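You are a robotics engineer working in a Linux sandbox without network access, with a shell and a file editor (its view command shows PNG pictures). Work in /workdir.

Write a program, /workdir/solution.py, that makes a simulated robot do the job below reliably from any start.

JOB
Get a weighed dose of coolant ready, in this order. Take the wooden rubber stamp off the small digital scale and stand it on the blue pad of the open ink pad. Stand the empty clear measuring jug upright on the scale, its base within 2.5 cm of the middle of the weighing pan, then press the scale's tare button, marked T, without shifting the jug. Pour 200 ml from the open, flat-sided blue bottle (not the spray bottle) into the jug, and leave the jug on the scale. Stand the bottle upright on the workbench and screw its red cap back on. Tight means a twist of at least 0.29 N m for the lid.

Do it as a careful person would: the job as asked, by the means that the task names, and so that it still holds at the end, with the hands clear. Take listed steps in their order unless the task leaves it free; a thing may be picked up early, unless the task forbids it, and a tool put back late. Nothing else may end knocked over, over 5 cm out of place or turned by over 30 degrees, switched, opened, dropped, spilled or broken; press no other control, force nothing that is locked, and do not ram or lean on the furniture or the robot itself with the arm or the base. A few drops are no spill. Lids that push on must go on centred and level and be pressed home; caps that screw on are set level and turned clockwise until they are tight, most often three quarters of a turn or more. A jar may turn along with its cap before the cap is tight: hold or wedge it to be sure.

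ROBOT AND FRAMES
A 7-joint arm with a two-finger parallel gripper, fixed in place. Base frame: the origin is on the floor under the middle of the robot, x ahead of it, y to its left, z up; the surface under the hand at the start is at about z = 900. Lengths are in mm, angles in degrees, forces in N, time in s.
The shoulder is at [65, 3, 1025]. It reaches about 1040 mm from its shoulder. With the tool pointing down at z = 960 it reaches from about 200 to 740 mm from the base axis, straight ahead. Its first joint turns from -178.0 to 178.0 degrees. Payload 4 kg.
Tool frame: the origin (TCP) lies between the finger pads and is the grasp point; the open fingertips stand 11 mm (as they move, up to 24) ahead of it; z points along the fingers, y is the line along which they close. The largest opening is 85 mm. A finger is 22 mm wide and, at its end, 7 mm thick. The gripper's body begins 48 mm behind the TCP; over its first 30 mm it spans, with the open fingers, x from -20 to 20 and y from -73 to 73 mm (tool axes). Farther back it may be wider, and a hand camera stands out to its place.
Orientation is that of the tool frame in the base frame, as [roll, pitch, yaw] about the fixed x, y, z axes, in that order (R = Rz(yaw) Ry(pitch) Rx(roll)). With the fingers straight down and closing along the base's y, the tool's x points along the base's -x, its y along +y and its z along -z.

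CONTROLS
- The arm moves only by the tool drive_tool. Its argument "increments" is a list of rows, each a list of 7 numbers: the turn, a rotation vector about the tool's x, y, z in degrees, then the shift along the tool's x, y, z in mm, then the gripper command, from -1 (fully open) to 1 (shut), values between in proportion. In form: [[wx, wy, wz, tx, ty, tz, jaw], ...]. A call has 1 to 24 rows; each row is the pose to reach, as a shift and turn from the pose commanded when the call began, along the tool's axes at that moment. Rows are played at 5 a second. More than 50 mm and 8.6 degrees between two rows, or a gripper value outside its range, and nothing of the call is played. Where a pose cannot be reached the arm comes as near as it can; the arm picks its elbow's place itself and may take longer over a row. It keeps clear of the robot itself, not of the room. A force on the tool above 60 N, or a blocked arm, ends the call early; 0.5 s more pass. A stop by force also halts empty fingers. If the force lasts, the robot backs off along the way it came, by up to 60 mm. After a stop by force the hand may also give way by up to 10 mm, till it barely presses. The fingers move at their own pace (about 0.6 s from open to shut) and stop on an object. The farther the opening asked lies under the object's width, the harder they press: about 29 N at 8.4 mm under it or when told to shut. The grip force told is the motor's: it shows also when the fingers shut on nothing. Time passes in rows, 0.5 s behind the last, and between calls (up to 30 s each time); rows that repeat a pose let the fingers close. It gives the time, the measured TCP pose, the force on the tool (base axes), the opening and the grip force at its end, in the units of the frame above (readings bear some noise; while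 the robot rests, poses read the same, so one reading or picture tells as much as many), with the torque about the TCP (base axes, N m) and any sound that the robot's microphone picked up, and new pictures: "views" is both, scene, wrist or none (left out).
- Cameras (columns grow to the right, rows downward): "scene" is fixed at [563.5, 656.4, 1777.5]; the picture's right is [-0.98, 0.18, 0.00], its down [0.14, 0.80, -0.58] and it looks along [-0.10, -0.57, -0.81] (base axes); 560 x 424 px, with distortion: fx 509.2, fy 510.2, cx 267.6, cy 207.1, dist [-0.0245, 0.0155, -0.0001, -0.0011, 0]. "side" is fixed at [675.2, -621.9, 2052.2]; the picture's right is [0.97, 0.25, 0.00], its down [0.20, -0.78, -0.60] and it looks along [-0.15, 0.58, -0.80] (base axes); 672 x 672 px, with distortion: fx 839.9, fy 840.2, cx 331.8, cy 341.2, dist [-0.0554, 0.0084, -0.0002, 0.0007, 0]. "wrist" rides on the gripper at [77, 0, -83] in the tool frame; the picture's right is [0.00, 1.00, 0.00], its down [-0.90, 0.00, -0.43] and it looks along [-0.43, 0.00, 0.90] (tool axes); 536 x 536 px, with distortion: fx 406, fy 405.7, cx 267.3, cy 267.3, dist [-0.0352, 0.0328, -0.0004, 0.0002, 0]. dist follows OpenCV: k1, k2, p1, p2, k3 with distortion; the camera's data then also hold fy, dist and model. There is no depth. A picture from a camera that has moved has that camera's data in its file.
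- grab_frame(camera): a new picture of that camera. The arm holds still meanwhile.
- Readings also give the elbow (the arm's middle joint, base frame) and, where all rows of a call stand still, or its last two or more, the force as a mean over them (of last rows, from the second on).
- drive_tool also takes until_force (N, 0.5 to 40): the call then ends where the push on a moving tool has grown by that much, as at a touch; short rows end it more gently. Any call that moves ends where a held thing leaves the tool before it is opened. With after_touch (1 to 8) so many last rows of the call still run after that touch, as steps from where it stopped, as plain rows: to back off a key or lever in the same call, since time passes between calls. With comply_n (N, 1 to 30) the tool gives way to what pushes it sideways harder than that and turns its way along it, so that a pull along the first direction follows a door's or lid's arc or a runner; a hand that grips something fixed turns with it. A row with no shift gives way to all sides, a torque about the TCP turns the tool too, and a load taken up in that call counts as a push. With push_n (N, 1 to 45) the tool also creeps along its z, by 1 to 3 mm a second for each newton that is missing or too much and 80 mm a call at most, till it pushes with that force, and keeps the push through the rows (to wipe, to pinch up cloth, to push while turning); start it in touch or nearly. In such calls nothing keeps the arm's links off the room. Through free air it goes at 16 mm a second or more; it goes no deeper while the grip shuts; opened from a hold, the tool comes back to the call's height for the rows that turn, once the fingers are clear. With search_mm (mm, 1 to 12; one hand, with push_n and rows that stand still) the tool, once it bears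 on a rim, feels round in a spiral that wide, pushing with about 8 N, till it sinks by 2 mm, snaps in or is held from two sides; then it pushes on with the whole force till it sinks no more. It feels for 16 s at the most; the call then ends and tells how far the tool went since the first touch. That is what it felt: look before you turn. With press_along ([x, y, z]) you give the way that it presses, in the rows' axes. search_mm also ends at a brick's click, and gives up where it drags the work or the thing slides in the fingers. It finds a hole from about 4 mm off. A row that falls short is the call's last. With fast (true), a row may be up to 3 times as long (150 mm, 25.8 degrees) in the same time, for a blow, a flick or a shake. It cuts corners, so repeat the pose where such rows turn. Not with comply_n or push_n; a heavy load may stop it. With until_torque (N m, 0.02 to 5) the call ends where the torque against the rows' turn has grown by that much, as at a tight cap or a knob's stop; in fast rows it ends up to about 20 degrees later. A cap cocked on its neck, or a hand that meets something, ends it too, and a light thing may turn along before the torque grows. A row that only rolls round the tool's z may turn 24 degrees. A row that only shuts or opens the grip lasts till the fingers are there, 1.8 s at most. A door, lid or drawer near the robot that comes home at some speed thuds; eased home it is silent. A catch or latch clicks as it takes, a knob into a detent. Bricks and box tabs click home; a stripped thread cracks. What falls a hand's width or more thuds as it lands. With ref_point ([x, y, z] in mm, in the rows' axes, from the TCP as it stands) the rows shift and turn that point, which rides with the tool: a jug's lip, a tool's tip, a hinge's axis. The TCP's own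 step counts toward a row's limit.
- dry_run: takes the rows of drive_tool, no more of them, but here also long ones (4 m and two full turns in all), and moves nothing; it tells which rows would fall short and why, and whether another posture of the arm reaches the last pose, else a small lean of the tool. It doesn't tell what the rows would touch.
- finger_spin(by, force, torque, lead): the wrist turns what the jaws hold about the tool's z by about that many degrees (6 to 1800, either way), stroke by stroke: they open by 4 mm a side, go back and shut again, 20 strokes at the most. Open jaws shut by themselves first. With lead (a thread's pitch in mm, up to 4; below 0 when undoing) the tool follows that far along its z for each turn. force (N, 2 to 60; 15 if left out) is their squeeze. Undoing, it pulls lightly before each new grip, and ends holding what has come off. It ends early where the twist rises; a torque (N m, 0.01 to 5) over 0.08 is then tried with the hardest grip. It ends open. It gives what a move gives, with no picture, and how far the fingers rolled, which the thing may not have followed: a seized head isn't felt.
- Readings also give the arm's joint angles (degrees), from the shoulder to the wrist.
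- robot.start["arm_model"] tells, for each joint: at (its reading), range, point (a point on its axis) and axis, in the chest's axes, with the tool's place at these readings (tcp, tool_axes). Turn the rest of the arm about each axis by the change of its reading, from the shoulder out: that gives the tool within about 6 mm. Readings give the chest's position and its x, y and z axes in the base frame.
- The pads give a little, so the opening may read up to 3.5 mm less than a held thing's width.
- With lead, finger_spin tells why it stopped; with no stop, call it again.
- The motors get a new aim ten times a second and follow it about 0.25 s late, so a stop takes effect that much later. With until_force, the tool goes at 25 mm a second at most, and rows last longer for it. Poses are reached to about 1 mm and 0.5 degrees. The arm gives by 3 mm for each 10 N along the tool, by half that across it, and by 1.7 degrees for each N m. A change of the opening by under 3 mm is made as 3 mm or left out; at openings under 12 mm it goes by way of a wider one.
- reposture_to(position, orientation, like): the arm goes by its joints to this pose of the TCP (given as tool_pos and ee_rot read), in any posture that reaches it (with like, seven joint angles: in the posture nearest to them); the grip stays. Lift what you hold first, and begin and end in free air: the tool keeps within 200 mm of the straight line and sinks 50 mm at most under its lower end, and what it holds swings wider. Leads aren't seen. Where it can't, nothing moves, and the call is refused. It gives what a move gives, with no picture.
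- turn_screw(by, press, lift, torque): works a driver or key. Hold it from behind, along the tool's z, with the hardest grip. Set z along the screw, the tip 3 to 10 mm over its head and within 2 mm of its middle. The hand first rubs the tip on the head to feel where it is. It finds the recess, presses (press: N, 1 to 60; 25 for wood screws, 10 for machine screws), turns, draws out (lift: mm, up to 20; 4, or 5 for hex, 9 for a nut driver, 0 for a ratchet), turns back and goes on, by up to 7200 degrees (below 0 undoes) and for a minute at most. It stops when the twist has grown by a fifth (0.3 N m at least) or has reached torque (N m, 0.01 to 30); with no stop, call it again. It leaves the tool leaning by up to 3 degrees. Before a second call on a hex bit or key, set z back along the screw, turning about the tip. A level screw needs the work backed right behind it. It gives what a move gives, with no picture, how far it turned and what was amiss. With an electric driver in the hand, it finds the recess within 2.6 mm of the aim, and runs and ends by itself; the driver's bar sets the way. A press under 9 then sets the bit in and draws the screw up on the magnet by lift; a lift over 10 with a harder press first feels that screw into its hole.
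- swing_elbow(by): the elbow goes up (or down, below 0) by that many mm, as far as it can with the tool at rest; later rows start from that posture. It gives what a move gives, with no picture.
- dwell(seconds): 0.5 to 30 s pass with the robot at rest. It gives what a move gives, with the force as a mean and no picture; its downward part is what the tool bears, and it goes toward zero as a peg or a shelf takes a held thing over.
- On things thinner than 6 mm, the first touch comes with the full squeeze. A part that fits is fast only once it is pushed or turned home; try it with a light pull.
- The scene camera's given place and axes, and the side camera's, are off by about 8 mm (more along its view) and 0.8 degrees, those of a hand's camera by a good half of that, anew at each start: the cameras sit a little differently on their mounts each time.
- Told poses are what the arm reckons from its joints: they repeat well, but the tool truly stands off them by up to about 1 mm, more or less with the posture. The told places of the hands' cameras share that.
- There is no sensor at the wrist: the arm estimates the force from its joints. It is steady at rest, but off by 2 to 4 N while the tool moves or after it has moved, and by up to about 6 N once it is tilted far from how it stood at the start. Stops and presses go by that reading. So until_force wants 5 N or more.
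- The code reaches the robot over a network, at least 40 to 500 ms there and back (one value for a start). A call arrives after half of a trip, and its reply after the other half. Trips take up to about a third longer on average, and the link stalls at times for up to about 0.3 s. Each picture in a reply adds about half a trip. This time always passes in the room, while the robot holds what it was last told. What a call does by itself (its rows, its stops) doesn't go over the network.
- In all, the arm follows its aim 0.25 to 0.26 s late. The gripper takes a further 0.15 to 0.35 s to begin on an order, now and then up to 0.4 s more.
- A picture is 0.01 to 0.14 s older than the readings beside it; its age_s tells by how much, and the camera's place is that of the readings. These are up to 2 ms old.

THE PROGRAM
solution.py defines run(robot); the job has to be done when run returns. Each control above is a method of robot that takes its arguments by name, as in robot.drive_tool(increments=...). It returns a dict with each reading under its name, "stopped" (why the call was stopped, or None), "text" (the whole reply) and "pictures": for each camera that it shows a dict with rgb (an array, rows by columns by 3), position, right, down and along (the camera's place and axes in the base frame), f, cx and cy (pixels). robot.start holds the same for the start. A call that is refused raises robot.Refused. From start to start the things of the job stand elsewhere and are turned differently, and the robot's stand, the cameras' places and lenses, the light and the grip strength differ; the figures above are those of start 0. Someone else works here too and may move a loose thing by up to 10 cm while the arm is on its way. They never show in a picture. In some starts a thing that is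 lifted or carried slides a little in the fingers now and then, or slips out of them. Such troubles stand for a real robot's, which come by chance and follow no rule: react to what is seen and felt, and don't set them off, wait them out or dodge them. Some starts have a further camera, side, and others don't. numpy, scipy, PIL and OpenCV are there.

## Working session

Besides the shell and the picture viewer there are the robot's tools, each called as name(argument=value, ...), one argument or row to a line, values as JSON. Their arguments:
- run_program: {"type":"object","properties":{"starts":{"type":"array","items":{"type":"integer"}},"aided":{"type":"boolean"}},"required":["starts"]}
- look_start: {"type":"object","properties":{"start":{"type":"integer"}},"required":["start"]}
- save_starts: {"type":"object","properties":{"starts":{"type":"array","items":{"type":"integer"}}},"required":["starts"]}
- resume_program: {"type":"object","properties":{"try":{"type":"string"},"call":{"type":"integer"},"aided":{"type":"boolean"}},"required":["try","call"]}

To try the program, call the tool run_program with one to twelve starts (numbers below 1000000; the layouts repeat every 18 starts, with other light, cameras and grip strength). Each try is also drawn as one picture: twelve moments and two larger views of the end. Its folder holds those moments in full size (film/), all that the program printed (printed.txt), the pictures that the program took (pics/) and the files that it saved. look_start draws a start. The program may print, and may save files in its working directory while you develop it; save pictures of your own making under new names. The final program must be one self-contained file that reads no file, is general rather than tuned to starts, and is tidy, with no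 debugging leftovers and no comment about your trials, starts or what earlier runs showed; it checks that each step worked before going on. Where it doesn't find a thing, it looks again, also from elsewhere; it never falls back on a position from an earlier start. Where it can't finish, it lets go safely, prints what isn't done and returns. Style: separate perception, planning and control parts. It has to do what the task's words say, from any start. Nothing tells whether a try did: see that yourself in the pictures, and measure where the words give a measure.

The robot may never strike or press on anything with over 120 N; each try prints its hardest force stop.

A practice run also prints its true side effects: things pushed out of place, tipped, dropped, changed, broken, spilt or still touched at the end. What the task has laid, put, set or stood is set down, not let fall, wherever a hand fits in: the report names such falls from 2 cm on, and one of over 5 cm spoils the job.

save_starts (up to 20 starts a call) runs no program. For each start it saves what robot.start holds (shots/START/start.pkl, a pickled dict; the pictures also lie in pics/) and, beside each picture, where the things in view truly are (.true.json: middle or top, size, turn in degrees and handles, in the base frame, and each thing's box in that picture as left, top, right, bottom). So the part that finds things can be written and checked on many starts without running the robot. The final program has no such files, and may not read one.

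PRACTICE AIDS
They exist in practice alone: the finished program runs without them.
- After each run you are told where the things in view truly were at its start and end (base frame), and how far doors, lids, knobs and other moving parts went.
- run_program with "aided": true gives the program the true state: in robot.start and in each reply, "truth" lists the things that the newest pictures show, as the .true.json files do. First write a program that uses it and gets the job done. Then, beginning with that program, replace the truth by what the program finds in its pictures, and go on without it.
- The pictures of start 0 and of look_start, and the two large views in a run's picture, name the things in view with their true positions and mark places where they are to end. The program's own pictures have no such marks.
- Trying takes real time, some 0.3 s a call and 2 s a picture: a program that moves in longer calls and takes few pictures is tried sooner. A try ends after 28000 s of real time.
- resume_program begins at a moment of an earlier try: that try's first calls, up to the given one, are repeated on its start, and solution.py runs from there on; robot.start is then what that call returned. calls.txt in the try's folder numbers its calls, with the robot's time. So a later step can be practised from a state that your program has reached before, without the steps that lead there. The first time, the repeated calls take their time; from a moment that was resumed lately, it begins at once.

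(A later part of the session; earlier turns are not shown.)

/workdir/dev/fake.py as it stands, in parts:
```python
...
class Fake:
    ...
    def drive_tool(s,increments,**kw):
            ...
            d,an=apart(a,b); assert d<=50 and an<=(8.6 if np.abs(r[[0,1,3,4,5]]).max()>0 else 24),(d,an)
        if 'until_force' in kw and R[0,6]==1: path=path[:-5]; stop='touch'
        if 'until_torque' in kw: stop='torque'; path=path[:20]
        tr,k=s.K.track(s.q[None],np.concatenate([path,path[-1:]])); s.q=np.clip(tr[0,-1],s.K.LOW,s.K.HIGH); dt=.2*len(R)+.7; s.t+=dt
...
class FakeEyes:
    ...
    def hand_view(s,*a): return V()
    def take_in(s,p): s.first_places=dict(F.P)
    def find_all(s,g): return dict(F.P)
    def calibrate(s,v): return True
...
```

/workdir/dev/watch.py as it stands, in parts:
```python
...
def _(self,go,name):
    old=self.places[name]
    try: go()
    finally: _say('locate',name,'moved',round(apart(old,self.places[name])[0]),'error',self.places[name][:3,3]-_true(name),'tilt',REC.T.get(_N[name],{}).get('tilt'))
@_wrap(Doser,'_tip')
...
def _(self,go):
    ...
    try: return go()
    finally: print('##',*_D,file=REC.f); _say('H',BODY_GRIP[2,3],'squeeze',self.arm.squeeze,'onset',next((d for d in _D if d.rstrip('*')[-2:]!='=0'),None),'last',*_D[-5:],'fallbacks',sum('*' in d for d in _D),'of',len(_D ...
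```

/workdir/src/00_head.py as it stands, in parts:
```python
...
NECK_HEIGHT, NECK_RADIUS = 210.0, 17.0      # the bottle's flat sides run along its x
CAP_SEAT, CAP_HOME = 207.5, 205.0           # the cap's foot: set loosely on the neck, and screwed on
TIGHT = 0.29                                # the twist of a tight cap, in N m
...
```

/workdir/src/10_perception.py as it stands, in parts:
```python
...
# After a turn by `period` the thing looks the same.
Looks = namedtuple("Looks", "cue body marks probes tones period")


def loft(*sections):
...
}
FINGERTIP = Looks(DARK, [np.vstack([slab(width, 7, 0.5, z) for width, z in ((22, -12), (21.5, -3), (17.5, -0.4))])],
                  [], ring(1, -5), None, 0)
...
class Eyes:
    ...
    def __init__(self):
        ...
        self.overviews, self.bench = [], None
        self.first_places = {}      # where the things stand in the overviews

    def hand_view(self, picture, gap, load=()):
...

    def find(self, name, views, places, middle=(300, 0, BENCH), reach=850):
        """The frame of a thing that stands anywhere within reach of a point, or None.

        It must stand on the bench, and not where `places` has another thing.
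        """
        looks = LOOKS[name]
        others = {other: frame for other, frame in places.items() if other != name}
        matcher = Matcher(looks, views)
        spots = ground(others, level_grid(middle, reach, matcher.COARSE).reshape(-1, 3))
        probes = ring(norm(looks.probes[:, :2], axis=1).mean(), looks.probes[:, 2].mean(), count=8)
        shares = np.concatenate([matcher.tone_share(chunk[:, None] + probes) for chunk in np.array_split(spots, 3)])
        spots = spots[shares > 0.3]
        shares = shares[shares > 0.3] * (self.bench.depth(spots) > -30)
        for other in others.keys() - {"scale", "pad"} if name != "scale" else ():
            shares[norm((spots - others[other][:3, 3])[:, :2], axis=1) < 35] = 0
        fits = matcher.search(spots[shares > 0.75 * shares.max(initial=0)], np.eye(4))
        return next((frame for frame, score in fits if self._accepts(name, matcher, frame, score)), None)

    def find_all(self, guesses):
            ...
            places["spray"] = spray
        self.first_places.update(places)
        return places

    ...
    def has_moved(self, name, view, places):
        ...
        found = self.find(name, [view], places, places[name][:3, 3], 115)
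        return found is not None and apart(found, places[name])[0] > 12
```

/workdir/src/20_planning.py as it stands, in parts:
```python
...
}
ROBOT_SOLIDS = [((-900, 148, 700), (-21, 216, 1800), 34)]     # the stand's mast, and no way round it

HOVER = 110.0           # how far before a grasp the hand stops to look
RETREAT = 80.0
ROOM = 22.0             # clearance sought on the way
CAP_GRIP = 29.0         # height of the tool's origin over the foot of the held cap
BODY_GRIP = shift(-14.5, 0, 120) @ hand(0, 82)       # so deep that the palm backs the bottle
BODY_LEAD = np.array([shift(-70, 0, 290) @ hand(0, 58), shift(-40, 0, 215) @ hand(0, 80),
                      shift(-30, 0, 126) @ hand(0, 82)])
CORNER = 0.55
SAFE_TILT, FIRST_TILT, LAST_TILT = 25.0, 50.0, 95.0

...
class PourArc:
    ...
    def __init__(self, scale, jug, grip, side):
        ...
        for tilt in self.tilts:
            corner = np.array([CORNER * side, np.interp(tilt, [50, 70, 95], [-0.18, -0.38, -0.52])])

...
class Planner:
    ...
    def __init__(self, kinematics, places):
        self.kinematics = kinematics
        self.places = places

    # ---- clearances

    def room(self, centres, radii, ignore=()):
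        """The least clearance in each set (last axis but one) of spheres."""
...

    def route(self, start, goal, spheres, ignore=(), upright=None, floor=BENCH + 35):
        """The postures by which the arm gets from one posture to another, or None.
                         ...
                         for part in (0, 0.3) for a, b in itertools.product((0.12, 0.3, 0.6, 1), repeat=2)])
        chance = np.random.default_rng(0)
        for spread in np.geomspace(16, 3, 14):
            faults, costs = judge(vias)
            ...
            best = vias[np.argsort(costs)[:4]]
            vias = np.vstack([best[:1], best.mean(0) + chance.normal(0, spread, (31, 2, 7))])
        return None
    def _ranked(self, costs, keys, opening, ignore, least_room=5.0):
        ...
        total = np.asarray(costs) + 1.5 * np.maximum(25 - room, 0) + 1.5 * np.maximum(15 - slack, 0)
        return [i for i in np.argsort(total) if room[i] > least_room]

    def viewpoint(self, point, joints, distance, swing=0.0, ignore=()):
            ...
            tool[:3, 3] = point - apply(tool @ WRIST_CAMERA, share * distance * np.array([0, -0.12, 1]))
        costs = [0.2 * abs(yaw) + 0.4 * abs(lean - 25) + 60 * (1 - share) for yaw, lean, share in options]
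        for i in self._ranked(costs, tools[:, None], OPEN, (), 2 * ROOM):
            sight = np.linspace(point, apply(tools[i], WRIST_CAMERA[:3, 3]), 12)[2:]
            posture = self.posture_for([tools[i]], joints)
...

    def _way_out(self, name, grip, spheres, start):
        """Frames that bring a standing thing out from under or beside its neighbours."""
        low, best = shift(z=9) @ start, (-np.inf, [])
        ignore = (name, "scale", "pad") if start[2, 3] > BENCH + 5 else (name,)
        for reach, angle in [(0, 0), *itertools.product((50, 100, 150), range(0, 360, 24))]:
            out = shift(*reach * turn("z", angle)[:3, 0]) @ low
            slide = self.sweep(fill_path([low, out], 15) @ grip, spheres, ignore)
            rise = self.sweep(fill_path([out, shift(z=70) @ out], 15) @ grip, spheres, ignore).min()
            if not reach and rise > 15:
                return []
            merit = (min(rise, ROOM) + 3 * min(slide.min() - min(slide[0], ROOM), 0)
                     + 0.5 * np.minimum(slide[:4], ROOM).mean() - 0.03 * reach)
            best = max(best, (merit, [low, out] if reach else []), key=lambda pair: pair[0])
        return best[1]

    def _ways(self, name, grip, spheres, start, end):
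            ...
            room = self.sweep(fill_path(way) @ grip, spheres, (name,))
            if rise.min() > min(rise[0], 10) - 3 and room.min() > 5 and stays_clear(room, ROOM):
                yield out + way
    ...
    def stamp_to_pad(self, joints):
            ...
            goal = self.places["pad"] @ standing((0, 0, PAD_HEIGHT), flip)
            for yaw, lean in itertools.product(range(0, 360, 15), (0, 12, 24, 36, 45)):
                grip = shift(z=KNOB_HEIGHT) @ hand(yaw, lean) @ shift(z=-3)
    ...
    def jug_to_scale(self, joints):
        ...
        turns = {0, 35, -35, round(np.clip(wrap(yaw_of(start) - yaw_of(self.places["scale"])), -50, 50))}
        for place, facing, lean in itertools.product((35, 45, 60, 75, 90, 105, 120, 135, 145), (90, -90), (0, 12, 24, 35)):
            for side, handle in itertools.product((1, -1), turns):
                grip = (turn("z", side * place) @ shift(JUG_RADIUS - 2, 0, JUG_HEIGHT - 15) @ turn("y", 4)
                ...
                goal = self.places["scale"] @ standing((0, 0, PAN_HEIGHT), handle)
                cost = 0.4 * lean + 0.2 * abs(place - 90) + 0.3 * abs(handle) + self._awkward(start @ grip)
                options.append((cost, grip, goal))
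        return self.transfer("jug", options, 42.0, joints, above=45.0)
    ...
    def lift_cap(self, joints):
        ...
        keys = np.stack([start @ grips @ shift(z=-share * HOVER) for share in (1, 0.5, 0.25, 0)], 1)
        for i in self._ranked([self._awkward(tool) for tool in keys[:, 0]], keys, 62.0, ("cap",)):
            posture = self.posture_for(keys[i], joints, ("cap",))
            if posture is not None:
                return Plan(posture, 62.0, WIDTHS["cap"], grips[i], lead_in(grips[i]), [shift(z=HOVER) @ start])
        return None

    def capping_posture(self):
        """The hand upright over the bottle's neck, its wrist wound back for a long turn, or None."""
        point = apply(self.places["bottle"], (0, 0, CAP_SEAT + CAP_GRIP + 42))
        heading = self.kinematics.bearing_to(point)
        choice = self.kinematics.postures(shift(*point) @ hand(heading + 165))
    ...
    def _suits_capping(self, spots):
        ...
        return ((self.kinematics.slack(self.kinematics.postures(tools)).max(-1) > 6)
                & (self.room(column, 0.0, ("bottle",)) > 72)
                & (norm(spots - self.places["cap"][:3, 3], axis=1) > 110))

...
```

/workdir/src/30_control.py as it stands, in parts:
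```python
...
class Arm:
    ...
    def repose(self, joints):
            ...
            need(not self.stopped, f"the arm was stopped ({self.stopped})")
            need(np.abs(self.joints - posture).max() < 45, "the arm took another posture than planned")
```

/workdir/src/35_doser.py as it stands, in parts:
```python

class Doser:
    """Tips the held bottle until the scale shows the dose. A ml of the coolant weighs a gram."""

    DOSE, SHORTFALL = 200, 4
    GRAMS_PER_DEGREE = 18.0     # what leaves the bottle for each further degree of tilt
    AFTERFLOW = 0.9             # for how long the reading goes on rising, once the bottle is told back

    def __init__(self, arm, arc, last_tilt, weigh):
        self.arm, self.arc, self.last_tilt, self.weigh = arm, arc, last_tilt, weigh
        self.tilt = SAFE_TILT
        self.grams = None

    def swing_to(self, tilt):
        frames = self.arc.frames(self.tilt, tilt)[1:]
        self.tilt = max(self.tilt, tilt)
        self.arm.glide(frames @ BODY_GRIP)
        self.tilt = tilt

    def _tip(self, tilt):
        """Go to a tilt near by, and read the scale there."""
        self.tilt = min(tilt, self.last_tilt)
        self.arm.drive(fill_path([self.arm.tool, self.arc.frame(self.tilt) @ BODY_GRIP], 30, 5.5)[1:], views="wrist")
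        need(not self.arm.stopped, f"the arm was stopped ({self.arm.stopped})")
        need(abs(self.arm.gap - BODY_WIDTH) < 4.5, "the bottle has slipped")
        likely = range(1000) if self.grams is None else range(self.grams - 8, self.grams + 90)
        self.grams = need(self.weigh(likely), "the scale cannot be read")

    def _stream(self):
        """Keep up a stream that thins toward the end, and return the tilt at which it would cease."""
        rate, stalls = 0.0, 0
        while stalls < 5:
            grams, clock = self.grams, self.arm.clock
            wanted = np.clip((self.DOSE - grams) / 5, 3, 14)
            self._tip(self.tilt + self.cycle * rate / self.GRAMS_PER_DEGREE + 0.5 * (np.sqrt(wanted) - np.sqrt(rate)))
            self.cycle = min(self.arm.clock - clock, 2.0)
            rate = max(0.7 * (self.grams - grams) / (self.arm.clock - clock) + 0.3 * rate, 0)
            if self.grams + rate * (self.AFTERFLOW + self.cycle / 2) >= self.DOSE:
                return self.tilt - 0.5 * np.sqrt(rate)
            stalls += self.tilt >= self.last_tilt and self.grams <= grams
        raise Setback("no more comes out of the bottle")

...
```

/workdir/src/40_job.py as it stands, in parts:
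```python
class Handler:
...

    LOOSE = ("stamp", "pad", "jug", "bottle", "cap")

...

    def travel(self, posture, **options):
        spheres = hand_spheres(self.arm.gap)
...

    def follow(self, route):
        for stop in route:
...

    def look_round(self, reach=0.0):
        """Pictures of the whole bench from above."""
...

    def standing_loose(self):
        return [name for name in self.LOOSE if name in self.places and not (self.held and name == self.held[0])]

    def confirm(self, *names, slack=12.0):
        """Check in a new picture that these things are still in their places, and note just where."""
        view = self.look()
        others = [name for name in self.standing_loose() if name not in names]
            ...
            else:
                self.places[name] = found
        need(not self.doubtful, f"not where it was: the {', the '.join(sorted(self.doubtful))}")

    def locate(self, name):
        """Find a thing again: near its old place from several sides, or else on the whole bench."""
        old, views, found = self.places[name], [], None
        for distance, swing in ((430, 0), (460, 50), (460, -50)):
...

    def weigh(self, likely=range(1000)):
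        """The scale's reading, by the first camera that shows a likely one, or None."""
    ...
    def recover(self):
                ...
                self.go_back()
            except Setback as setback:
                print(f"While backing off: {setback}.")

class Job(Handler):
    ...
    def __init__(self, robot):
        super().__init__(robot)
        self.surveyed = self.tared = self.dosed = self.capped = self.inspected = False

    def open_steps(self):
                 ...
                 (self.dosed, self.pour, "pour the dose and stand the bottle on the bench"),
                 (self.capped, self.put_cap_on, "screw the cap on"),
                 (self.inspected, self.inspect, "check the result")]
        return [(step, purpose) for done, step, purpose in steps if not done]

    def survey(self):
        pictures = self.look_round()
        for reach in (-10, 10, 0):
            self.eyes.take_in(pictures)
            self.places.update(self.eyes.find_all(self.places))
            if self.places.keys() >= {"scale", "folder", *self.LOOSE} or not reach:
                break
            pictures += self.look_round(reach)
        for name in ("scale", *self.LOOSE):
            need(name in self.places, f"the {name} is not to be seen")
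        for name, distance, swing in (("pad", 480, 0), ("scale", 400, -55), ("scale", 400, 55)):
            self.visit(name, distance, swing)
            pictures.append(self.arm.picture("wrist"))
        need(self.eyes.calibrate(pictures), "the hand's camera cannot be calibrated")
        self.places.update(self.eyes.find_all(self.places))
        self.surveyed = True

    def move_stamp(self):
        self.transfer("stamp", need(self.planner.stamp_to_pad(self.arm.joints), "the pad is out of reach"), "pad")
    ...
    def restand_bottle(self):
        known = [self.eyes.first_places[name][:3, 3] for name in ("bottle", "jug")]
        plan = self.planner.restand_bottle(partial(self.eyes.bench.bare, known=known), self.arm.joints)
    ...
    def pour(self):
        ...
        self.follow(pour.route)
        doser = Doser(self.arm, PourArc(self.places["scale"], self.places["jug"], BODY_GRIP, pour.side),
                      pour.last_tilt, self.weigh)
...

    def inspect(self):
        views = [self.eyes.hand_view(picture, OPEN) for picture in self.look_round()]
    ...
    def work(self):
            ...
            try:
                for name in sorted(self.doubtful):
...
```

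View /workdir/tmp/m.png

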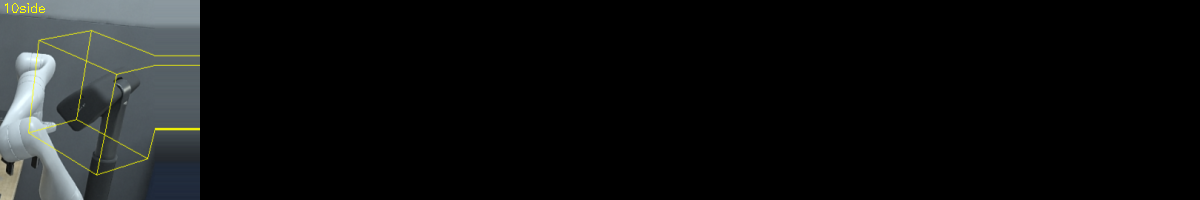

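```bash
cd /workdir && cat > tmp/ed1.py <<'E'
import sys; sys.path.insert(0,'dev')
from sub import sub
sub('src/10_perception.py',
('''    def find(self, name, views, places, middle=(300, 0, BENCH), reach=850):
        """The frame of a thing that stands anywhere within reach of a point, or None.

        It must stand on the bench, and not where `places` has another thing.
        """
        looks = LOOKS[name]
        others = {other: frame for other, frame in places.items() if other != name}
        matcher = Matcher(looks, views)
        spots = ground(others, level_grid(middle, reach, matcher.COARSE).reshape(-1, 3))
        probes = ring(norm(looks.probes[:, :2], axis=1).mean(), looks.probes[:, 2].mean(), count=8)
        shares = np.concatenate([matcher.tone_share(chunk[:, None] + probes) for chunk in np.array_split(spots, 3)])
        spots = spots[shares > 0.3]
        shares = shares[shares > 0.3] * (self.bench.depth(spots) > -30)
        for other in others.keys() - {"scale", "pad"} if name != "scale" else ():
            shares[norm((spots - others[other][:3, 3])[:, :2], axis=1) < 35] = 0
        fits = matcher.search(spots[shares > 0.75 * shares.max(initial=0)], np.eye(4))
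        return next((frame for frame, score in fits if self._accepts(name, matcher, frame, score)), None)
''','''    def _search(self, name, views, places, middle, reach, attitude):
        """The best fits within reach of a point, and whether each is good enough.

        The thing must be over the bench, and not where `places` has another one.
        """
        others = {other: frame for other, frame in places.items() if other != name}
        matcher = Matcher(LOOKS[name], views)
        spots = ground(others, level_grid(middle, reach, matcher.COARSE).reshape(-1, 3))
        probes = apply(attitude, LOOKS[name].probes)
        probes = ring(norm(probes[:, :2], axis=1).mean(), probes[:, 2].mean(), count=8)
        shares = np.concatenate([matcher.tone_share(chunk[:, None] + probes) for chunk in np.array_split(spots, 3)])
        spots = spots[shares > 0.3]
        shares = shares[shares > 0.3] * (self.bench.depth(spots) > -30)
        for other in others.keys() - {"scale", "pad"} if name != "scale" else ():
            shares[norm(spots + attitude[:3, 3] - others[other][:3, 3], axis=1) < 38] = 0
        fits = matcher.search(spots[shares > 0.75 * shares.max(initial=0)], attitude)
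        return [Fit(score, frame, self._accepts(name, matcher, frame, score)) for frame, score in fits]

    def _candidates(self, name, views, places, middle=(300, 0, BENCH), reach=850):
        attitudes = [np.eye(4)] + (OTHER_ATTITUDES.get(name, []) if name in places else [])
        fits = [fit for attitude in attitudes for fit in self._search(name, views, places, middle, reach, attitude)]
        return sorted(fits, key=lambda fit: -fit.score)

    def find(self, name, views, places, *region):
        """The frame of a thing anywhere on the bench, or within a region (middle, reach), or None."""
        return next((fit.frame for fit in self._candidates(name, views, places, *region) if fit.good), None)

    def hunches(self, name, views, places):
        """The frames, best first, at which a closer look might find a thing."""
        frames = []
        for fit in self._candidates(name, views, places):
            if all(apart(fit.frame, frame)[0] > 120 for frame in frames):
                frames.append(fit.frame)
        return frames
'''),
('''FINGERTIP = Looks(''','''OTHER_ATTITUDES = {"cap": [shift(z=CAP_HOME)]}      # how else than standing a thing may come to rest
FINGERTIP = Looks('''),
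('''Looks = namedtuple("Looks", "cue body marks probes tones period")
''','''Looks = namedtuple("Looks", "cue body marks probes tones period")
Fit = namedtuple("Fit", "score frame good")
'''),
('''        return found is not None and apart(found, places[name])[0] > 12
''','''        return found is not None and apart(found, places[name])[0] > 12

    @staticmethod
    def jug_has_moved(picture, places):
        """Whether a fixed camera shows the jug away from its place on the scale."""
        view = View(picture)
        view.tones -= wood_tones([view])
        scale, score = Matcher(LOOKS["scale"], [view]).refine(places["scale"], (12, 6, 3, 1.5))
        place = scale @ inv(places["scale"]) @ places["jug"]
        spots = level_grid(place[:3, 3], 110, Matcher.COARSE).reshape(-1, 3)
        fits = Matcher(LOOKS["jug"], [view]).search(spots, turn("z", yaw_of(place)))
        return any(min(score, jug_score) > 0.44 and apart(jug, place)[0] > 16 for jug, jug_score in fits[:1])
'''))
sub('src/20_planning.py',
('''ROBOT_SOLIDS = [((-900, 148, 700), (-21, 216, 1800), 34)]     # the stand's mast, and no way round it
''','''ROBOT_SOLIDS = [((-900, 148, 700), (-21, 216, 1800), 34),     # the stand's mast, and no way round it
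                ((-45, 90, 1520), (20, 275, 1600), 10)]       # the mast's head
'''),
('shift(-14.5, 0, 120)','shift(-14.5, 0, 108)'),('shift(-30, 0, 126)','shift(-30, 0, 114)'),
('CORNER = 0.55\n',''),('CORNER * side','0.55 * side'),
('''        self.places = places

    # ---- clearances''','''        self.places = places
        self.chance = np.random.default_rng(0)
        self.variety = 0.0          # how much chance weighs in the choice among options

    # ---- clearances'''),
('''        chance = np.random.default_rng(0)
''',''),('best.mean(0) + chance.normal','best.mean(0) + self.chance.normal'),
('''        return [i for i in np.argsort(total) if room[i] > least_room]''','''        total += self.variety * self.chance.random(len(keys))
        return [i for i in np.argsort(total) if room[i] > least_room]'''),
('''        costs = [0.2 * abs(yaw) + 0.4 * abs(lean - 25) + 60 * (1 - share) for yaw, lean, share in options]
''','''        costs = [0.2 * abs(yaw) + 0.4 * abs(lean - 25) + 60 * (1 - share) for yaw, lean, share in options]
        costs += np.maximum(OVER_THINGS - tools[:, 2, 3], 0)
'''),
('''ROOM = 22.0             # clearance sought on the way
''','''ROOM = 22.0             # clearance sought on the way
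OVER_CLUTTER, OVER_THINGS, OVER_ALL = BENCH + 35, BENCH + 250, BENCH + 450      # heights for travel
'''),('floor=BENCH + 35','floor=OVER_CLUTTER'),
('''    def _way_out(self, name, grip, spheres, start):
        """Frames that bring a standing thing out from under or beside its neighbours."""
        low, best = shift(z=9) @ start, (-np.inf, [])
        ignore = (name, "scale", "pad") if start[2, 3] > BENCH + 5 else (name,)
        for reach, angle in [(0, 0), *itertools.product((50, 100, 150), range(0, 360, 24))]:
            out = shift(*reach * turn("z", angle)[:3, 0]) @ low
            slide = self.sweep(fill_path([low, out], 15) @ grip, spheres, ignore)
            rise = self.sweep(fill_path([out, shift(z=70) @ out], 15) @ grip, spheres, ignore).min()
            if not reach and rise > 15:
                return []
            merit = (min(rise, ROOM) + 3 * min(slide.min() - min(slide[0], ROOM), 0)
                     + 0.5 * np.minimum(slide[:4], ROOM).mean() - 0.03 * reach)
''','''    def _way_out(self, name, grip, spheres, start):
        """Frames that bring a standing thing to where it can be lifted freely."""
        low, best = shift(z=9) @ start, (-np.inf, [])
        ignore = (name, "scale", "pad") if start[2, 3] > BENCH + 5 else (name,)
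        for reach, angle in [(0, 0), *itertools.product((50, 100, 150), range(0, 360, 24))]:
            out = shift(*reach * turn("z", angle)[:3, 0]) @ low
            slide = self.sweep(fill_path([low, out], 15) @ grip, spheres, ignore)
            rise = self.sweep(fill_path([out, shift(z=70) @ out], 15) @ grip, spheres, ignore).min()
            slack = self.kinematics.slack(self.kinematics.postures(shift(z=50) @ out @ grip)).max()
            if not reach and rise > 15 and slack > 6:
                return []
            merit = (min(rise, ROOM) + 3 * min(slide.min() - min(slide[0], ROOM), 0) + 3 * min(slack, 10)
                     + 0.5 * np.minimum(slide[:4], ROOM).mean() - 0.03 * reach)
'''),
('''        for place, facing, lean in itertools.product((35, 45, 60, 75, 90, 105, 120, 135, 145), (90, -90), (0, 12, 24, 35)):
''','''        round_rim = (35, 45, 60, 75, 90, 105, 120, 135, 145)
        for place, facing, lean in itertools.product(round_rim, (90, -90), (0, 12, 24, 35, 47)):
'''),
('''                cost = 0.4 * lean + 0.2 * abs(place - 90) + 0.3 * abs(handle) + self._awkward(start @ grip)
''','''                cost = 0.012 * lean ** 2 + 0.2 * abs(place - 90) + 0.3 * abs(handle) + self._awkward(start @ grip)
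'''),
('''    def capping_posture(self):
        """The hand upright over the bottle's neck, its wrist wound back for a long turn, or None."""
        point = apply(self.places["bottle"], (0, 0, CAP_SEAT + CAP_GRIP + 42))
''','''    def capping_posture(self, name="bottle"):
        """The hand upright over the neck or the cap on it, wound back for a long turn, or None."""
        point = np.append(self.places[name][:2, 3], BENCH + CAP_SEAT + CAP_GRIP + 42)
'''))
sub('src/30_control.py',
('np.abs(self.joints - posture).max() < 45','np.abs(self.joints - posture)[3:].max() < 60'))
open('src/35_doser.py','w').write('''

class Doser:
    """Tips the held bottle until the scale shows the dose. A ml of the coolant weighs a gram."""

    DOSE, SHORTFALL = 200, 4
    GRAMS_PER_DEGREE = 60.0     # well over what a further degree lets out, so that steps stay short
    FORESIGHT = 5.0             # for how long a stream is counted on to go on by itself
    AFTERFLOW = 0.6             # for how long the reading goes on rising, once the bottle is told back

    def __init__(self, arm, arc, last_tilt, weigh, grams):
        self.arm, self.arc, self.last_tilt, self.weigh = arm, arc, last_tilt, weigh
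        self.tilt = SAFE_TILT
        self.grams = grams

    def swing_to(self, tilt):
        frames = self.arc.frames(self.tilt, tilt)[1:]
        self.tilt = max(self.tilt, tilt)
        self.arm.glide(frames @ BODY_GRIP)
        self.tilt = tilt

    def _tip(self, step):
        """Tip by a small step or, if it is very small, keep still; then read the scale."""
        if abs(step) < 0.12:
            self.arm.hold_still(1, views="wrist")
        else:
            self.tilt = min(self.tilt + step, self.last_tilt)
            path = fill_path([self.arm.tool, self.arc.frame(self.tilt) @ BODY_GRIP], 30, 5.5)
            self.arm.drive(path[1:], views="wrist")
        need(not self.arm.stopped, f"the arm was stopped ({self.arm.stopped})")
        need(abs(self.arm.gap - BODY_WIDTH) < 4.5, "the bottle has slipped")
        self.grams = need(self.weigh(range(self.grams - 10, self.grams + 100)), "the scale cannot be read")

    def _stream(self):
        """Keep up a stream that thins toward the end."""
        rate, stalls = 0.0, 0
        while self.grams + self.AFTERFLOW * rate < self.DOSE - 1:
            grams, clock = self.grams, self.arm.clock
            step = (self.DOSE - grams - self.FORESIGHT * rate) / self.GRAMS_PER_DEGREE
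            self._tip(np.clip(step, 0, 0.7) if rate > 1.3 else np.clip(step, 0.13, 1.5))
            rate = max(self.grams - grams, 0) / (self.arm.clock - clock)
            stalls += self.tilt >= self.last_tilt and not rate
            need(stalls < 5, "no more comes out of the bottle")

    def pour(self):
        """Pour, let the reading settle, and top up if need be."""
        for _ in range(4):
            self._tip(0)
            self._stream()
            for step in (-5, 0, 0):
                self._tip(step)
            if self.grams >= self.DOSE - self.SHORTFALL:
                return self.grams
            self._tip(3.5)
        raise Setback("the dose is still short")
''')
s=open('src/40_job.py').read()
def between(a,b,new):
    global s
    i=s.index(a); j=s.index(b,i); s=s[:i]+new+s[j:]
between('    def travel(','    def follow(','''    def travel(self, posture):
        spheres, ignore = hand_spheres(self.arm.gap), ()
        if self.held:
            name, plan = self.held
            spheres, ignore = laden_spheres(name, plan.grip, plan.width), (name,)
        all_known = self.places.keys() - self.doubtful >= set(self.LOOSE)
        floor = OVER_CLUTTER if all_known else OVER_THINGS if self.places else OVER_ALL
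        route = self.planner.route(self.arm.joints, posture, spheres, ignore, floor=floor)
        self.follow(need(route, "the arm has no free way"))

''')
between('    def look_round(','    def standing_loose(','''    def look_round(self):
        """Pictures of the whole bench from above."""
        self.arm.grip(OPEN)
        headings = np.linspace(-68, 60, 5)
        reach = min(self.planner.variety, 12) * self.planner.chance.uniform(-0.5, 1)
        here = self.kinematics.bearing_to(self.arm.tool[:3, 3])
        self.travel(self.kinematics.overview(np.clip(here, headings[0], headings[-1])))
        pictures = []
        for heading in headings[::-1] if here > 0 else headings:
            self.arm.repose(self.kinematics.overview(heading, reach))
            pictures.append(self.arm.picture("wrist"))
        return pictures

    def visit(self, name, frame, distance, swing):
        """Bring the hand's camera to a view of a thing at this frame, if there is such a view."""
        point = apply(frame, LOOKS[name].probes.mean(0) / 2)
        posture = self.planner.viewpoint(point, self.arm.joints, distance, swing, (name, "stamp", "scale"))
        if posture is not None:
            self.arm.grip(OPEN)
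            self.travel(posture)

''')
between('    def standing_loose(','    def confirm(','''    def standing_loose(self):
        """The loose things that are not in the hand. A capped bottle goes by its cap."""
        apart_from = [self.held and self.held[0], cap_is_on_neck(self.places) and "bottle"]
        return [name for name in self.LOOSE if name not in apart_from]

''')
between('    def locate(','    def weigh(','''    def outlooks(self, name):
        """Where a lost thing may be, and from which side to look: first about its old place."""
        if name in self.places:
            yield from ((self.places[name], swing) for swing in (0, 50, -50))
        views = [self.eyes.hand_view(picture, OPEN) for picture in self.look_round()]
        yield from itertools.product(self.eyes.hunches(name, views, self.places)[:3], (-25, 25))

    def locate(self, name):
        """Look for a thing until it is found."""
        for frame, swing in self.outlooks(name):
            self.visit(name, frame, 440, swing)
            found = self.eyes.find(name, [self.look()], self.places, frame[:3, 3], 180)
            if found is not None:
                unmoved = name in self.places and apart(found, self.places[name])[0] < 6
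                (self.vouched.add if unmoved else self.vouched.discard)(name)
                self.doubtful.discard(name)
                self.places[name] = found
                return
        raise Setback(f"the {name} is not to be seen")

''')
between('    def survey(','    def move_stamp(','''    def survey(self):
        pictures = self.look_round()
        self.eyes.calibrate(pictures)
        self.places.update(self.eyes.find_all(self.places))
        scale = need(self.places.get("scale"), "the scale is not to be seen")
        for frame, distance, swing in ((scale @ shift(260, 80), 480, 0), (scale, 400, -55), (scale, 400, 55)):
            self.visit("scale", frame, distance, swing)
            pictures.append(self.arm.picture("wrist"))
        need(self.eyes.calibrate(pictures), "the hand's camera cannot be calibrated")
        self.places.update(self.eyes.find_all(self.places))
        for name in self.LOOSE:
            if name not in self.places:
                self.locate(name)
        self.first_places = dict(self.places)
        self.surveyed = True

''')
between('        doser = Doser(','    def inspect(','''        arc = PourArc(self.places["scale"], self.places["jug"], BODY_GRIP, pour.side)
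        doser = Doser(self.arm, arc, pour.last_tilt, self.weigh, self.grams)
        self.way_back.append(partial(doser.swing_to, SAFE_TILT))
        for tilt in (SAFE_TILT, FIRST_TILT):
            doser.swing_to(tilt)
            self.watch_jug()
        print(f"The scale shows {doser.pour()} g.")
        self.dosed = True
        self.go_back()
        self.confirm("bottle")

    def watch_jug(self):
        """The held bottle hides the jug from the hand's camera, so the fixed ones must check on it."""
        pictures = [] if "jug" in self.vouched else [self.arm.picture(camera) for camera in self.cameras[1:]]
        if any(self.eyes.jug_has_moved(picture, self.places) for picture in pictures):
            self.doubtful.add("jug")
        self.settle_doubts()

    def put_cap_on(self):
        if self.planner.capping_posture() is None:
            self.restand_bottle()
        self.take("cap", need(self.planner.lift_cap(self.arm.joints), "the cap is out of reach"))
        self.travel(need(self.planner.capping_posture(), "the neck is out of reach"))
        self.confirm("bottle")
        above = self.arm.tool[2, 3]
        self.seat_cap()
        self.held, self.places["cap"] = None, self.places["bottle"] @ shift(z=CAP_HOME)
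        self.way_back = [partial(self.arm.rise_to, above), partial(self.arm.grip, OPEN)]
        self.twist(self.arm.joints[6] - self.kinematics.LOW[6], 14, min(0.7 * self.arm.squeeze, 25), 0.24)
        self.go_back()
        self.confirm("cap")

    def seat_cap(self):
        """Set the held cap on the neck, dabbing round the aim in a spiral till it sinks."""
        cap = self.eyes.held_cap(self.arm.picture("wrist"), self.arm.gap, self.held[1].grip)
        seat = shift(*apply(self.places["bottle"], (0, 0, CAP_SEAT)) - cap[:3, 3]) @ self.arm.tool
        self.mark()
        for dab in range(30):
            aim = shift(*0.75 * np.sqrt(dab) * turn("z", 137.5 * dab)[:3, 0]) @ seat
            self.arm.move(shift(z=21) @ aim, pace=0.6)
            need(self.arm.feel(shift(z=-10) @ aim, 6, 2.0), "the cap missed the neck")
            self.check_hold()
            if self.arm.tool[2, 3] < seat[2, 3] + 6:
                return
        raise Setback("the cap does not go onto the neck")

    def twist(self, degrees, step, push, torque):
        """Turn clockwise under a push, and tell whether the twist grew to this torque."""
        self.arm.hold_still(4, push_n=float(push))
        self.arm.roll(degrees, step, push_n=float(push), until_torque=torque)
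        reached = "torque" in (self.arm.stopped or "")
        self.arm.hold_still(3, push_n=2)
        return reached

    def tighten_cap(self):
        """Twist the cap by its top, where a hard push holds the bottle fast on the bench."""
        self.travel(need(self.planner.capping_posture("cap"), "the cap is out of reach"))
        firm_strokes = 0
        for _ in range(6):
            self.confirm("cap")
            touch = shift(*self.places["cap"][:3, 3]) @ shift(z=CAP_HEIGHT + 24) @ hand(yaw_of(self.arm.tool))
            self.way_back = [partial(self.arm.rise_to, self.arm.tool[2, 3]), partial(self.arm.grip, OPEN)]
            self.arm.grip(22)
            self.arm.move(shift(z=16) @ touch, pace=0.6)
            need(self.arm.feel(shift(z=-8) @ touch, 6, 2.0), "the fingers missed the cap")
            firm_strokes += self.twist(50, 4, 45, TIGHT + 0.1)
            self.go_back()
            if firm_strokes == 2:
                self.confirm("cap")
                self.tight = True
                return
        raise Setback("the cap does not get tight")

''')
open('src/40_job.py','w').write(s)
sub('src/40_job.py',
('LOOSE = ("stamp", "pad", "jug", "bottle", "cap")','LOOSE = ("scale", "stamp", "pad", "jug", "bottle", "cap")'),
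('''                self.places[name] = found
        need(not self.doubtful, f"not where it was: the {', the '.join(sorted(self.doubtful))}")
''','''                self.places[name] = found
        self.settle_doubts()

    def settle_doubts(self):
        need(not self.doubtful, f"not where it was: the {', the '.join(sorted(self.doubtful))}")
'''),
('''        need(not self.doubtful, f"not where it was: the {', the '.join(sorted(self.doubtful))}")
        self.inspected''','''        self.settle_doubts()
        self.inspected'''),
('self.dosed = self.capped = self.inspected = False','self.dosed = self.tight = self.inspected = False\n        self.first_places = {}'),
('''                 (self.capped, self.put_cap_on, "screw the cap on"),
''','''                 (self.surveyed and cap_is_on_neck(self.places), self.put_cap_on, "screw the cap on"),
                 (self.tight, self.tighten_cap, "tighten the cap"),
'''),
('self.eyes.first_places[name]','self.first_places[name]'),
('''            except (Setback, self.arm.robot.Refused) as setback:
                print(f"Setback: {setback}.")
                setbacks[self.open_steps()[0][1]] += 1
''','''                self.planner.variety = 0
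            except Exception as setback:
                print(f"Setback: {setback}.")
                purpose = self.open_steps()[0][1]
                self.planner.variety = 8 * setbacks[purpose]
                setbacks[purpose] += 1
'''),
('''                for name in sorted(self.doubtful):
                    self.locate(name)
''','''                for name in filter(self.doubtful.__contains__, self.LOOSE):
                    self.locate(name)
'''),
('''            except Setback as setback:
                print(f"While''','''            except Exception as setback:
                print(f"While'''),
('''def run(robot):''','''def cap_is_on_neck(places):
    return bool(places["cap"][2, 3] > BENCH + CAP_HOME / 2)


def run(robot):'''))
sub('src/10_perception.py',('''        self.first_places = {}      # where the things stand in the overviews
''',''),('''        self.first_places.update(places)
''',''))
sub('src/00_head.py',('CAP_SEAT, CAP_HOME =','CAP_HEIGHT = 22.0\nCAP_SEAT, CAP_HOME ='))
E
python tmp/ed1.py && python - <<'E'
import sys; sys.path.insert(0,'dev')
from sub import sub
sub('dev/fake.py',("    def take_in(s,p): s.first_places=dict(F.P)\n","    def jug_has_moved(s,*a): return False\n"),("if 'until_force' in kw and R[0,6]==1:","if 'until_force' in kw and R[0,6]>.4:"),("stop='torque'; path=path[:20]","stop='torque'; path=path[:20 if len(path)>20 else 6]"))
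E
time (python dev/fake.py 0 1 2 3 4 5 6 7 8 > tmp/a.txt & python dev/fake.py 9 10 11 12 13 14 15 16 17 > tmp/b.txt; wait); cat tmp/a.txt tmp/b.txt | grep -v 'scale shows'
```

```text
== 0 time 332 worst (23, 'hand', 0, 212) ['restand', (1, 95)] cpu 1
== 1 time 339 worst (23, 'hand', 0, 220) ['restand', (1, 95)] cpu 1
== 2 time 310 worst (23, 'hand', 0, 189) [(1, 95)] cpu 1
== 3 time 349 worst (24, 'hand', 0, 221) ['restand', (-1, 95)] cpu 2
== 4 time 359 worst (23, 'hand', 0, 220) ['restand', (1, 89)] cpu 2
== 5 time 328 worst (23, 'hand', 0, 199) [(1, 83)] cpu 1
== 6 time 355 worst (23, 'hand', 0, 217) ['restand', (1, 89)] cpu 2
== 7 time 362 worst (17, 'arm', 27, 25) ['restand', (1, 95)] cpu 3
== 8 time 328 worst (23, 'hand', 1, 190) [(1, 89)] cpu 1
== 9 time 323 worst (17, 'arm', 29, 146) ['restand', (1, 95)] cpu 2
== 10 time 337 worst (19, 'arm', 0, 233) ['restand', (1, 95)] cpu 5
== 11 time 362 worst (23, 'hand', 0, 221) ['restand', (1, 89)] cpu 2
== 12 time 366 worst (9, 'arm', 0, 232) ['restand', (1, 92)] cpu 2
== 13 time 360 worst (23, 'hand', 1, 230) ['restand', (1, 95)] cpu 3
== 14 time 352 worst (23, 'hand', 0, 218) ['restand', (1, 89)] cpu 2
== 15 time 354 worst (23, 'hand', 0, 218) ['restand', (1, 89)] cpu 2
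== 16 time 330 worst (23, 'hand', 0, 211) ['restand', (1, 95)] cpu 1
== 17 time 363 worst (13, 'hand', 29, 40) ['restand', (1, 89)] cpu 2
real	0m23.506s
user	0m37.886s
sys	0m1.217s
```

```bash
cd /workdir && sed -i 's/LOOSE = ("scale", "stamp", "pad", /LOOSE = ("scale", "pad", "stamp", /' src/40_job.py && cat > dev/rand.py <<'E'
"""random displacements through the kinematic stand-in: python dev/rand.py first last"""
import sys,io,contextlib; sys.path.insert(0,'/workdir/dev')
import fake; from fake import *
def case(seed):
    rng=np.random.default_rng(seed); n=seed%18; P=full(truth(n),ns)
    P={k:shift(*rng.normal(0,1.5,2))@f for k,f in P.items()}
    name=['jug','bottle','pad','cap','jug','scale'][seed//18%6]
    for _ in range(200):
        d=shift(*rng.uniform(30,100)*turn('z',rng.uniform(0,360))[:3,0]); f=d@P[name]; pts=apply(f,skin(name))
        if Planner(None,P).room(pts,0.,(name,'stamp'))>4 and apply(inv(P['scale']),pts)[:,0].min()>-145:
            P[name]=f
            if name=='scale': P['stamp']=d@P['stamp']
            break
    return n,P,name
if __name__=='__main__':
    bad=0; seeds=range(int(sys.argv[1]),int(sys.argv[2])) if sys.argv[1]!='s' else [int(x) for x in sys.argv[2:]]
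    for seed in seeds:
        n,P,name=case(seed); S=shift(-138,490)@inv(P['folder']); where=apply(S,P[name][:3,3])[:2].round(),round(yaw_of(S@P[name])),round(norm(P[name][:2,3]-[60,0])); o=io.StringIO()
        with contextlib.redirect_stdout(o): go(n,P)
        o=o.getvalue().split('\n'); sb=Counter(l for l in o if 'Setback' in l)
        if sb or fake.F.worst[0]<3: print(seed,n,name,*where,dict(sb),'FAIL'*any('Not done' in l for l in o),fake.F.worst if fake.F.worst[0]<3 else '',flush=True)
E
sed -i 's/^def _(self,go):\n    go(); _say/&/' dev/watch.py; python - <<'E'
import sys; sys.path.insert(0,'dev')
from sub import sub
sub('dev/watch.py',("    old=self.places[name]\n    try: go()\n    finally: _say('locate',name,'moved',round(apart(old,self.places[name])[0]),'error',self.places[name][:3,3]-_true(name),","    old=self.places.get(name,np.eye(4))\n    try: go()\n    finally: new=self.places.get(name,np.eye(4)); _say('locate',name,'moved',round(apart(old,new)[0]),'error',new[:3,3]-_true(name),"),
("_say('H',BODY_GRIP[2,3],'squeeze',self.arm.squeeze,'onset',next((d for d in _D if d.rstrip('*')[-2:]!='=0'),None),'last',*_D[-5:],","_say('squeeze',self.arm.squeeze,'onset',next((d[5:] for d in _D if d.rstrip('*')[-2:]!='=0'),None),'last',*[d.split('=')[1] for d in _D[-7:]],"))
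open('dev/watch.py','a').write('''
def _rel(job):
    job.arm.picture('wrist'); return (REC.T['lid']['yaw']-REC.T['coolant bottle']['yaw']) if 'lid' in REC.T else 0
_TW=[]
@_wrap(Job,'twist')
def _(self,go,*a):
    r=_rel(self) if not _TW else _TW[0]
    if not _TW: _TW.append(r)
    q=self.arm.joints[6]; ok=go(); _TW.append(f"{(r-_rel(self))%360:.0f}{'+' if ok else '-'}({q-self.arm.joints[6]:.0f})"); return ok
@_wrap(Job,'tighten_cap')
def _(self,go):
    try: go()
    finally: _say('dabs',sum('seat_cap/feel' in e['where'] for e in REC.log),'turns',*_TW[1:])
''')
E
time (python dev/rand.py 0 162 > tmp/a.txt & python dev/rand.py 162 324 > tmp/b.txt; wait); cat tmp/a.txt tmp/b.txt | cut -c1-200
```

```text
37 1 pad [405. -62.] 6 765 {'Setback: the pad is out of reach.': 6} FAIL 
42 6 pad [317. -34.] 40 858 {'Setback: the pad is out of reach.': 6} FAIL 
56 2 cap [-108.  390.] 0 348 {'Setback: the cap is out of reach.': 6} FAIL 
59 5 cap [-48. 371.] 0 298 {'Setback: the cap is out of reach.': 6} FAIL 
60 6 cap [-26. 373.] -45 362 {'Setback: the cap is out of reach.': 6} FAIL 
61 7 cap [-56. 343.] 0 468 {'Setback: there is no room to take the bottle.': 1}  
62 8 cap [-56. 427.] -45 320 {'Setback: the cap is out of reach.': 6} FAIL 
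66 12 cap [-111.  381.] -45 280 {'Setback: the cap is out of reach.': 6} FAIL 
67 13 cap [-125.  379.] 0 538 {'Setback: the cap is out of reach.': 6} FAIL 
70 16 cap [-106.  421.] 45 369 {'Setback: the cap is out of reach.': 6} FAIL 
113 5 jug [330. 180.] 0 720 {'Setback: the pad is out of reach.': 6} FAIL 
143 17 bottle [-59. 222.] -39 373 {'Setback: there is no room to take the bottle.': 1}  
161 17 pad [375. -17.] 55 869 {'Setback: the pad is out of reach.': 6} FAIL 
162 0 cap [-100.  396.] 0 445 {'Setback: the cap is out of reach.': 6} FAIL 
163 1 cap [-39. 368.] 0 468 {'Setback: the cap is out of reach.': 6} FAIL 
164 2 cap [-29. 366.] 0 399 {'Setback: the cap is out of reach.': 6} FAIL 
165 3 cap [-48. 398.] 0 654 {'Setback: the cap is out of reach.': 6} FAIL 
176 14 cap [-121.  412.] 0 194 {'Setback: the cap is out of reach.': 6} FAIL 
208 10 scale [69. 39.] 0 494 {'Setback: the arm has no free way.': 6} FAIL 
261 9 pad [156. 126.] -25 531 {'Setback: there is no room to take the bottle.': 6} FAIL 
269 17 pad [398.  59.] 55 855 {'Setback: the pad is out of reach.': 6} FAIL 
270 0 cap [-39. 424.] 0 509 {'Setback: the cap is out of reach.': 6} FAIL 
271 1 cap [-78. 376.] 0 451 {'Setback: the cap is out of reach.': 6} FAIL 
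274 4 cap [-21. 286.] -45 423 {'Setback: there is no room to take the bottle.': 6} FAIL 
284 14 cap [-54. 425.] 0 251 {'Setback: the cap is out of reach.': 6} FAIL 
286 16 cap [-71. 372.] 45 367 {'Setback: the cap is out of reach.': 6} FAIL 
287 17 cap [-64. 361.] 0 318 {'Setback: there is no room to take the bottle.': 1}  
real	6m26.874s
user	12m8.768s
sys	0m22.244s
```

```bash
cd /workdir && cat > tmp/t23.py <<'E'
import sys; sys.path.insert(0,'/workdir/dev')
from rand import *; from logs import montage
ims=[]
for seed in map(int,sys.argv[1:]):
    n,P,name=case(seed); o=io.StringIO()
    with contextlib.redirect_stdout(o): go(n,P)
    P=fake.F.P; S=shift(-138,490)@inv(P['folder']); im=np.full((330,330,3),40,np.uint8)
    px=lambda p:np.int32(np.column_stack([(720-p[:,1])/3,(540-p[:,0])/3]))
    for k,f in P.items():
        for lo,hi,c in SOLIDS[k]:
            sz,m=np.subtract(hi,lo),np.add(hi,lo)/2; cv2.polylines(im,[px(apply(S@f,slab(sz[0],sz[1],c,0,m[:2])))],True,(255,80,80) if k==name else (200,200,200))
    cv2.circle(im,tuple(px(apply(S,[[60,0,0.]]))[0]),8,(0,255,0)); cv2.circle(im,tuple(px(apply(S,[[-55,182,0.]]))[0]),11,(0,155,0)); ims.append(im)
montage('m',ims,4,300,sys.argv[1:])
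E
python tmp/t23.py 37 113 208 261 274 59 286 61
```

```text
(no output)
```

View /workdir/tmp/m.png

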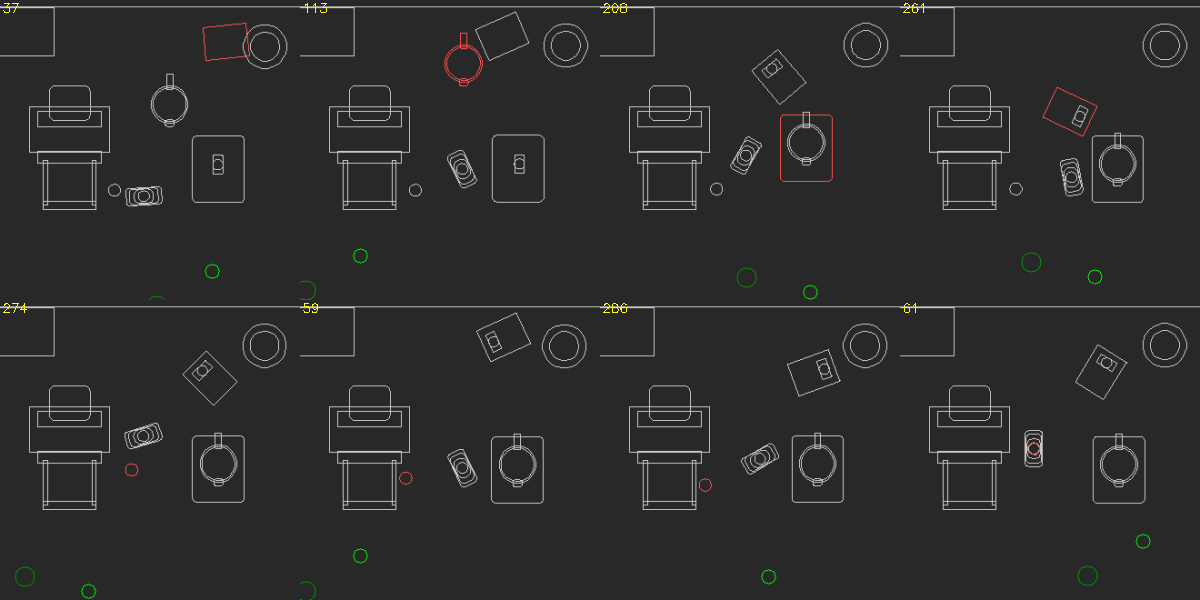

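```bash
cd /workdir && cat > tmp/ed2.py <<'E'
import sys; sys.path.insert(0,'dev')
from sub import sub
sub('src/20_planning.py',
('''        self.variety = 0.0          # how much chance weighs in the choice among options
''','''        self.leeway = 0             # with more of it, margins shrink and choices vary
'''),
('''        total += self.variety * self.chance.random(len(keys))
        return [i for i in np.argsort(total) if room[i] > least_room]''','''        total += 8 * self.leeway * self.chance.random(len(keys))
        return [i for i in np.argsort(total) if room[i] > least_room - 3 * self.leeway]'''),
('(0, 12, 24, 36, 45)','(0, 12, 24, 36, 48, 60)'),
('''            if rise.min() > min(rise[0], 10) - 3 and room.min() > 5 and stays_clear(room, ROOM):''','''            if rise.min() > min(rise[0], 10) - 3 and room.min() > 5 - self.leeway and stays_clear(room, ROOM):'''),
('''        for i in self._ranked([self._awkward(tool) for tool in keys[:, 0]], keys, 62.0, ("cap",)):''','''        for i in self._ranked([self._awkward(tool) for tool in keys[:, 0]], keys, 58.0, ("cap",)):'''),
('Plan(posture, 62.0,','Plan(posture, 58.0,'),
('''                & (self.room(column, 0.0, ("bottle",)) > 72)
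                & (norm(spots - self.places["cap"][:3, 3], axis=1) > 110))''','''                & (self.room(column, 0.0, ("bottle",)) > 72 - 3 * self.leeway)
                & (norm(spots - self.places["cap"][:3, 3], axis=1) > 110 - 6 * self.leeway))'''),
('[:40]]','[:40 + 30 * self.leeway]]'))
sub('src/40_job.py',('min(self.planner.variety, 12)','min(6 * self.planner.leeway, 12)'),('self.planner.variety = 0','self.planner.leeway = 0'),('self.planner.variety = 8 * setbacks[purpose]','self.planner.leeway = setbacks[purpose]'))
E
python tmp/ed2.py; (python dev/rand.py s 37 42 56 59 60 61 62 66 67 70 113 143 161 162 > tmp/a.txt & python dev/rand.py s 163 164 165 176 208 261 269 270 271 274 284 286 287 > tmp/b.txt; wait); cat tmp/a.txt tmp/b.txt | grep FAIL | cut -c1-200; cat > tmp/t24.py <<'E'
import sys; sys.path.insert(0,'/workdir/dev')
from rand import *
import traceback
r=Planner.route
def rr(self,a,b,*x,**k):
    o=r(self,a,b,*x,**k)
    if o is None: print([f.name for f in traceback.extract_stack()][-5:-1],a.round(),b.round())
    return o
Planner.route=rr
n,P,name=case(int(sys.argv[1])); go(n,P)
E
python tmp/t24.py 208 | head -5
```

```text
56 2 cap [-108.  390.] 0 348 {'Setback: the cap is out of reach.': 6} FAIL 
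113 5 jug [330. 180.] 0 720 {'Setback: the pad is out of reach.': 6} FAIL 
165 3 cap [-48. 398.] 0 654 {'Setback: the cap is out of reach.': 6} FAIL 
208 10 scale [69. 39.] 0 494 {'Setback: the arm has no free way.': 6} FAIL 
['pour', 'take', 'come_up', 'travel'] [59. 21. -6. 54. -8. 98. 54.] [-114.  -24.  117.   91.   74.  106. -114.]
Setback: the arm has no free way.
['pour', 'take', 'come_up', 'travel'] [59. 21. -6. 54. -8. 98. 54.] [-114.  -24.  117.   91.   74.  106. -114.]
Setback: the arm has no free way.
['pour', 'take', 'come_up', 'travel'] [59. 21. -6. 54. -8. 98. 54.] [-114.  -24.  117.   91.   74.  106. -114.]
```

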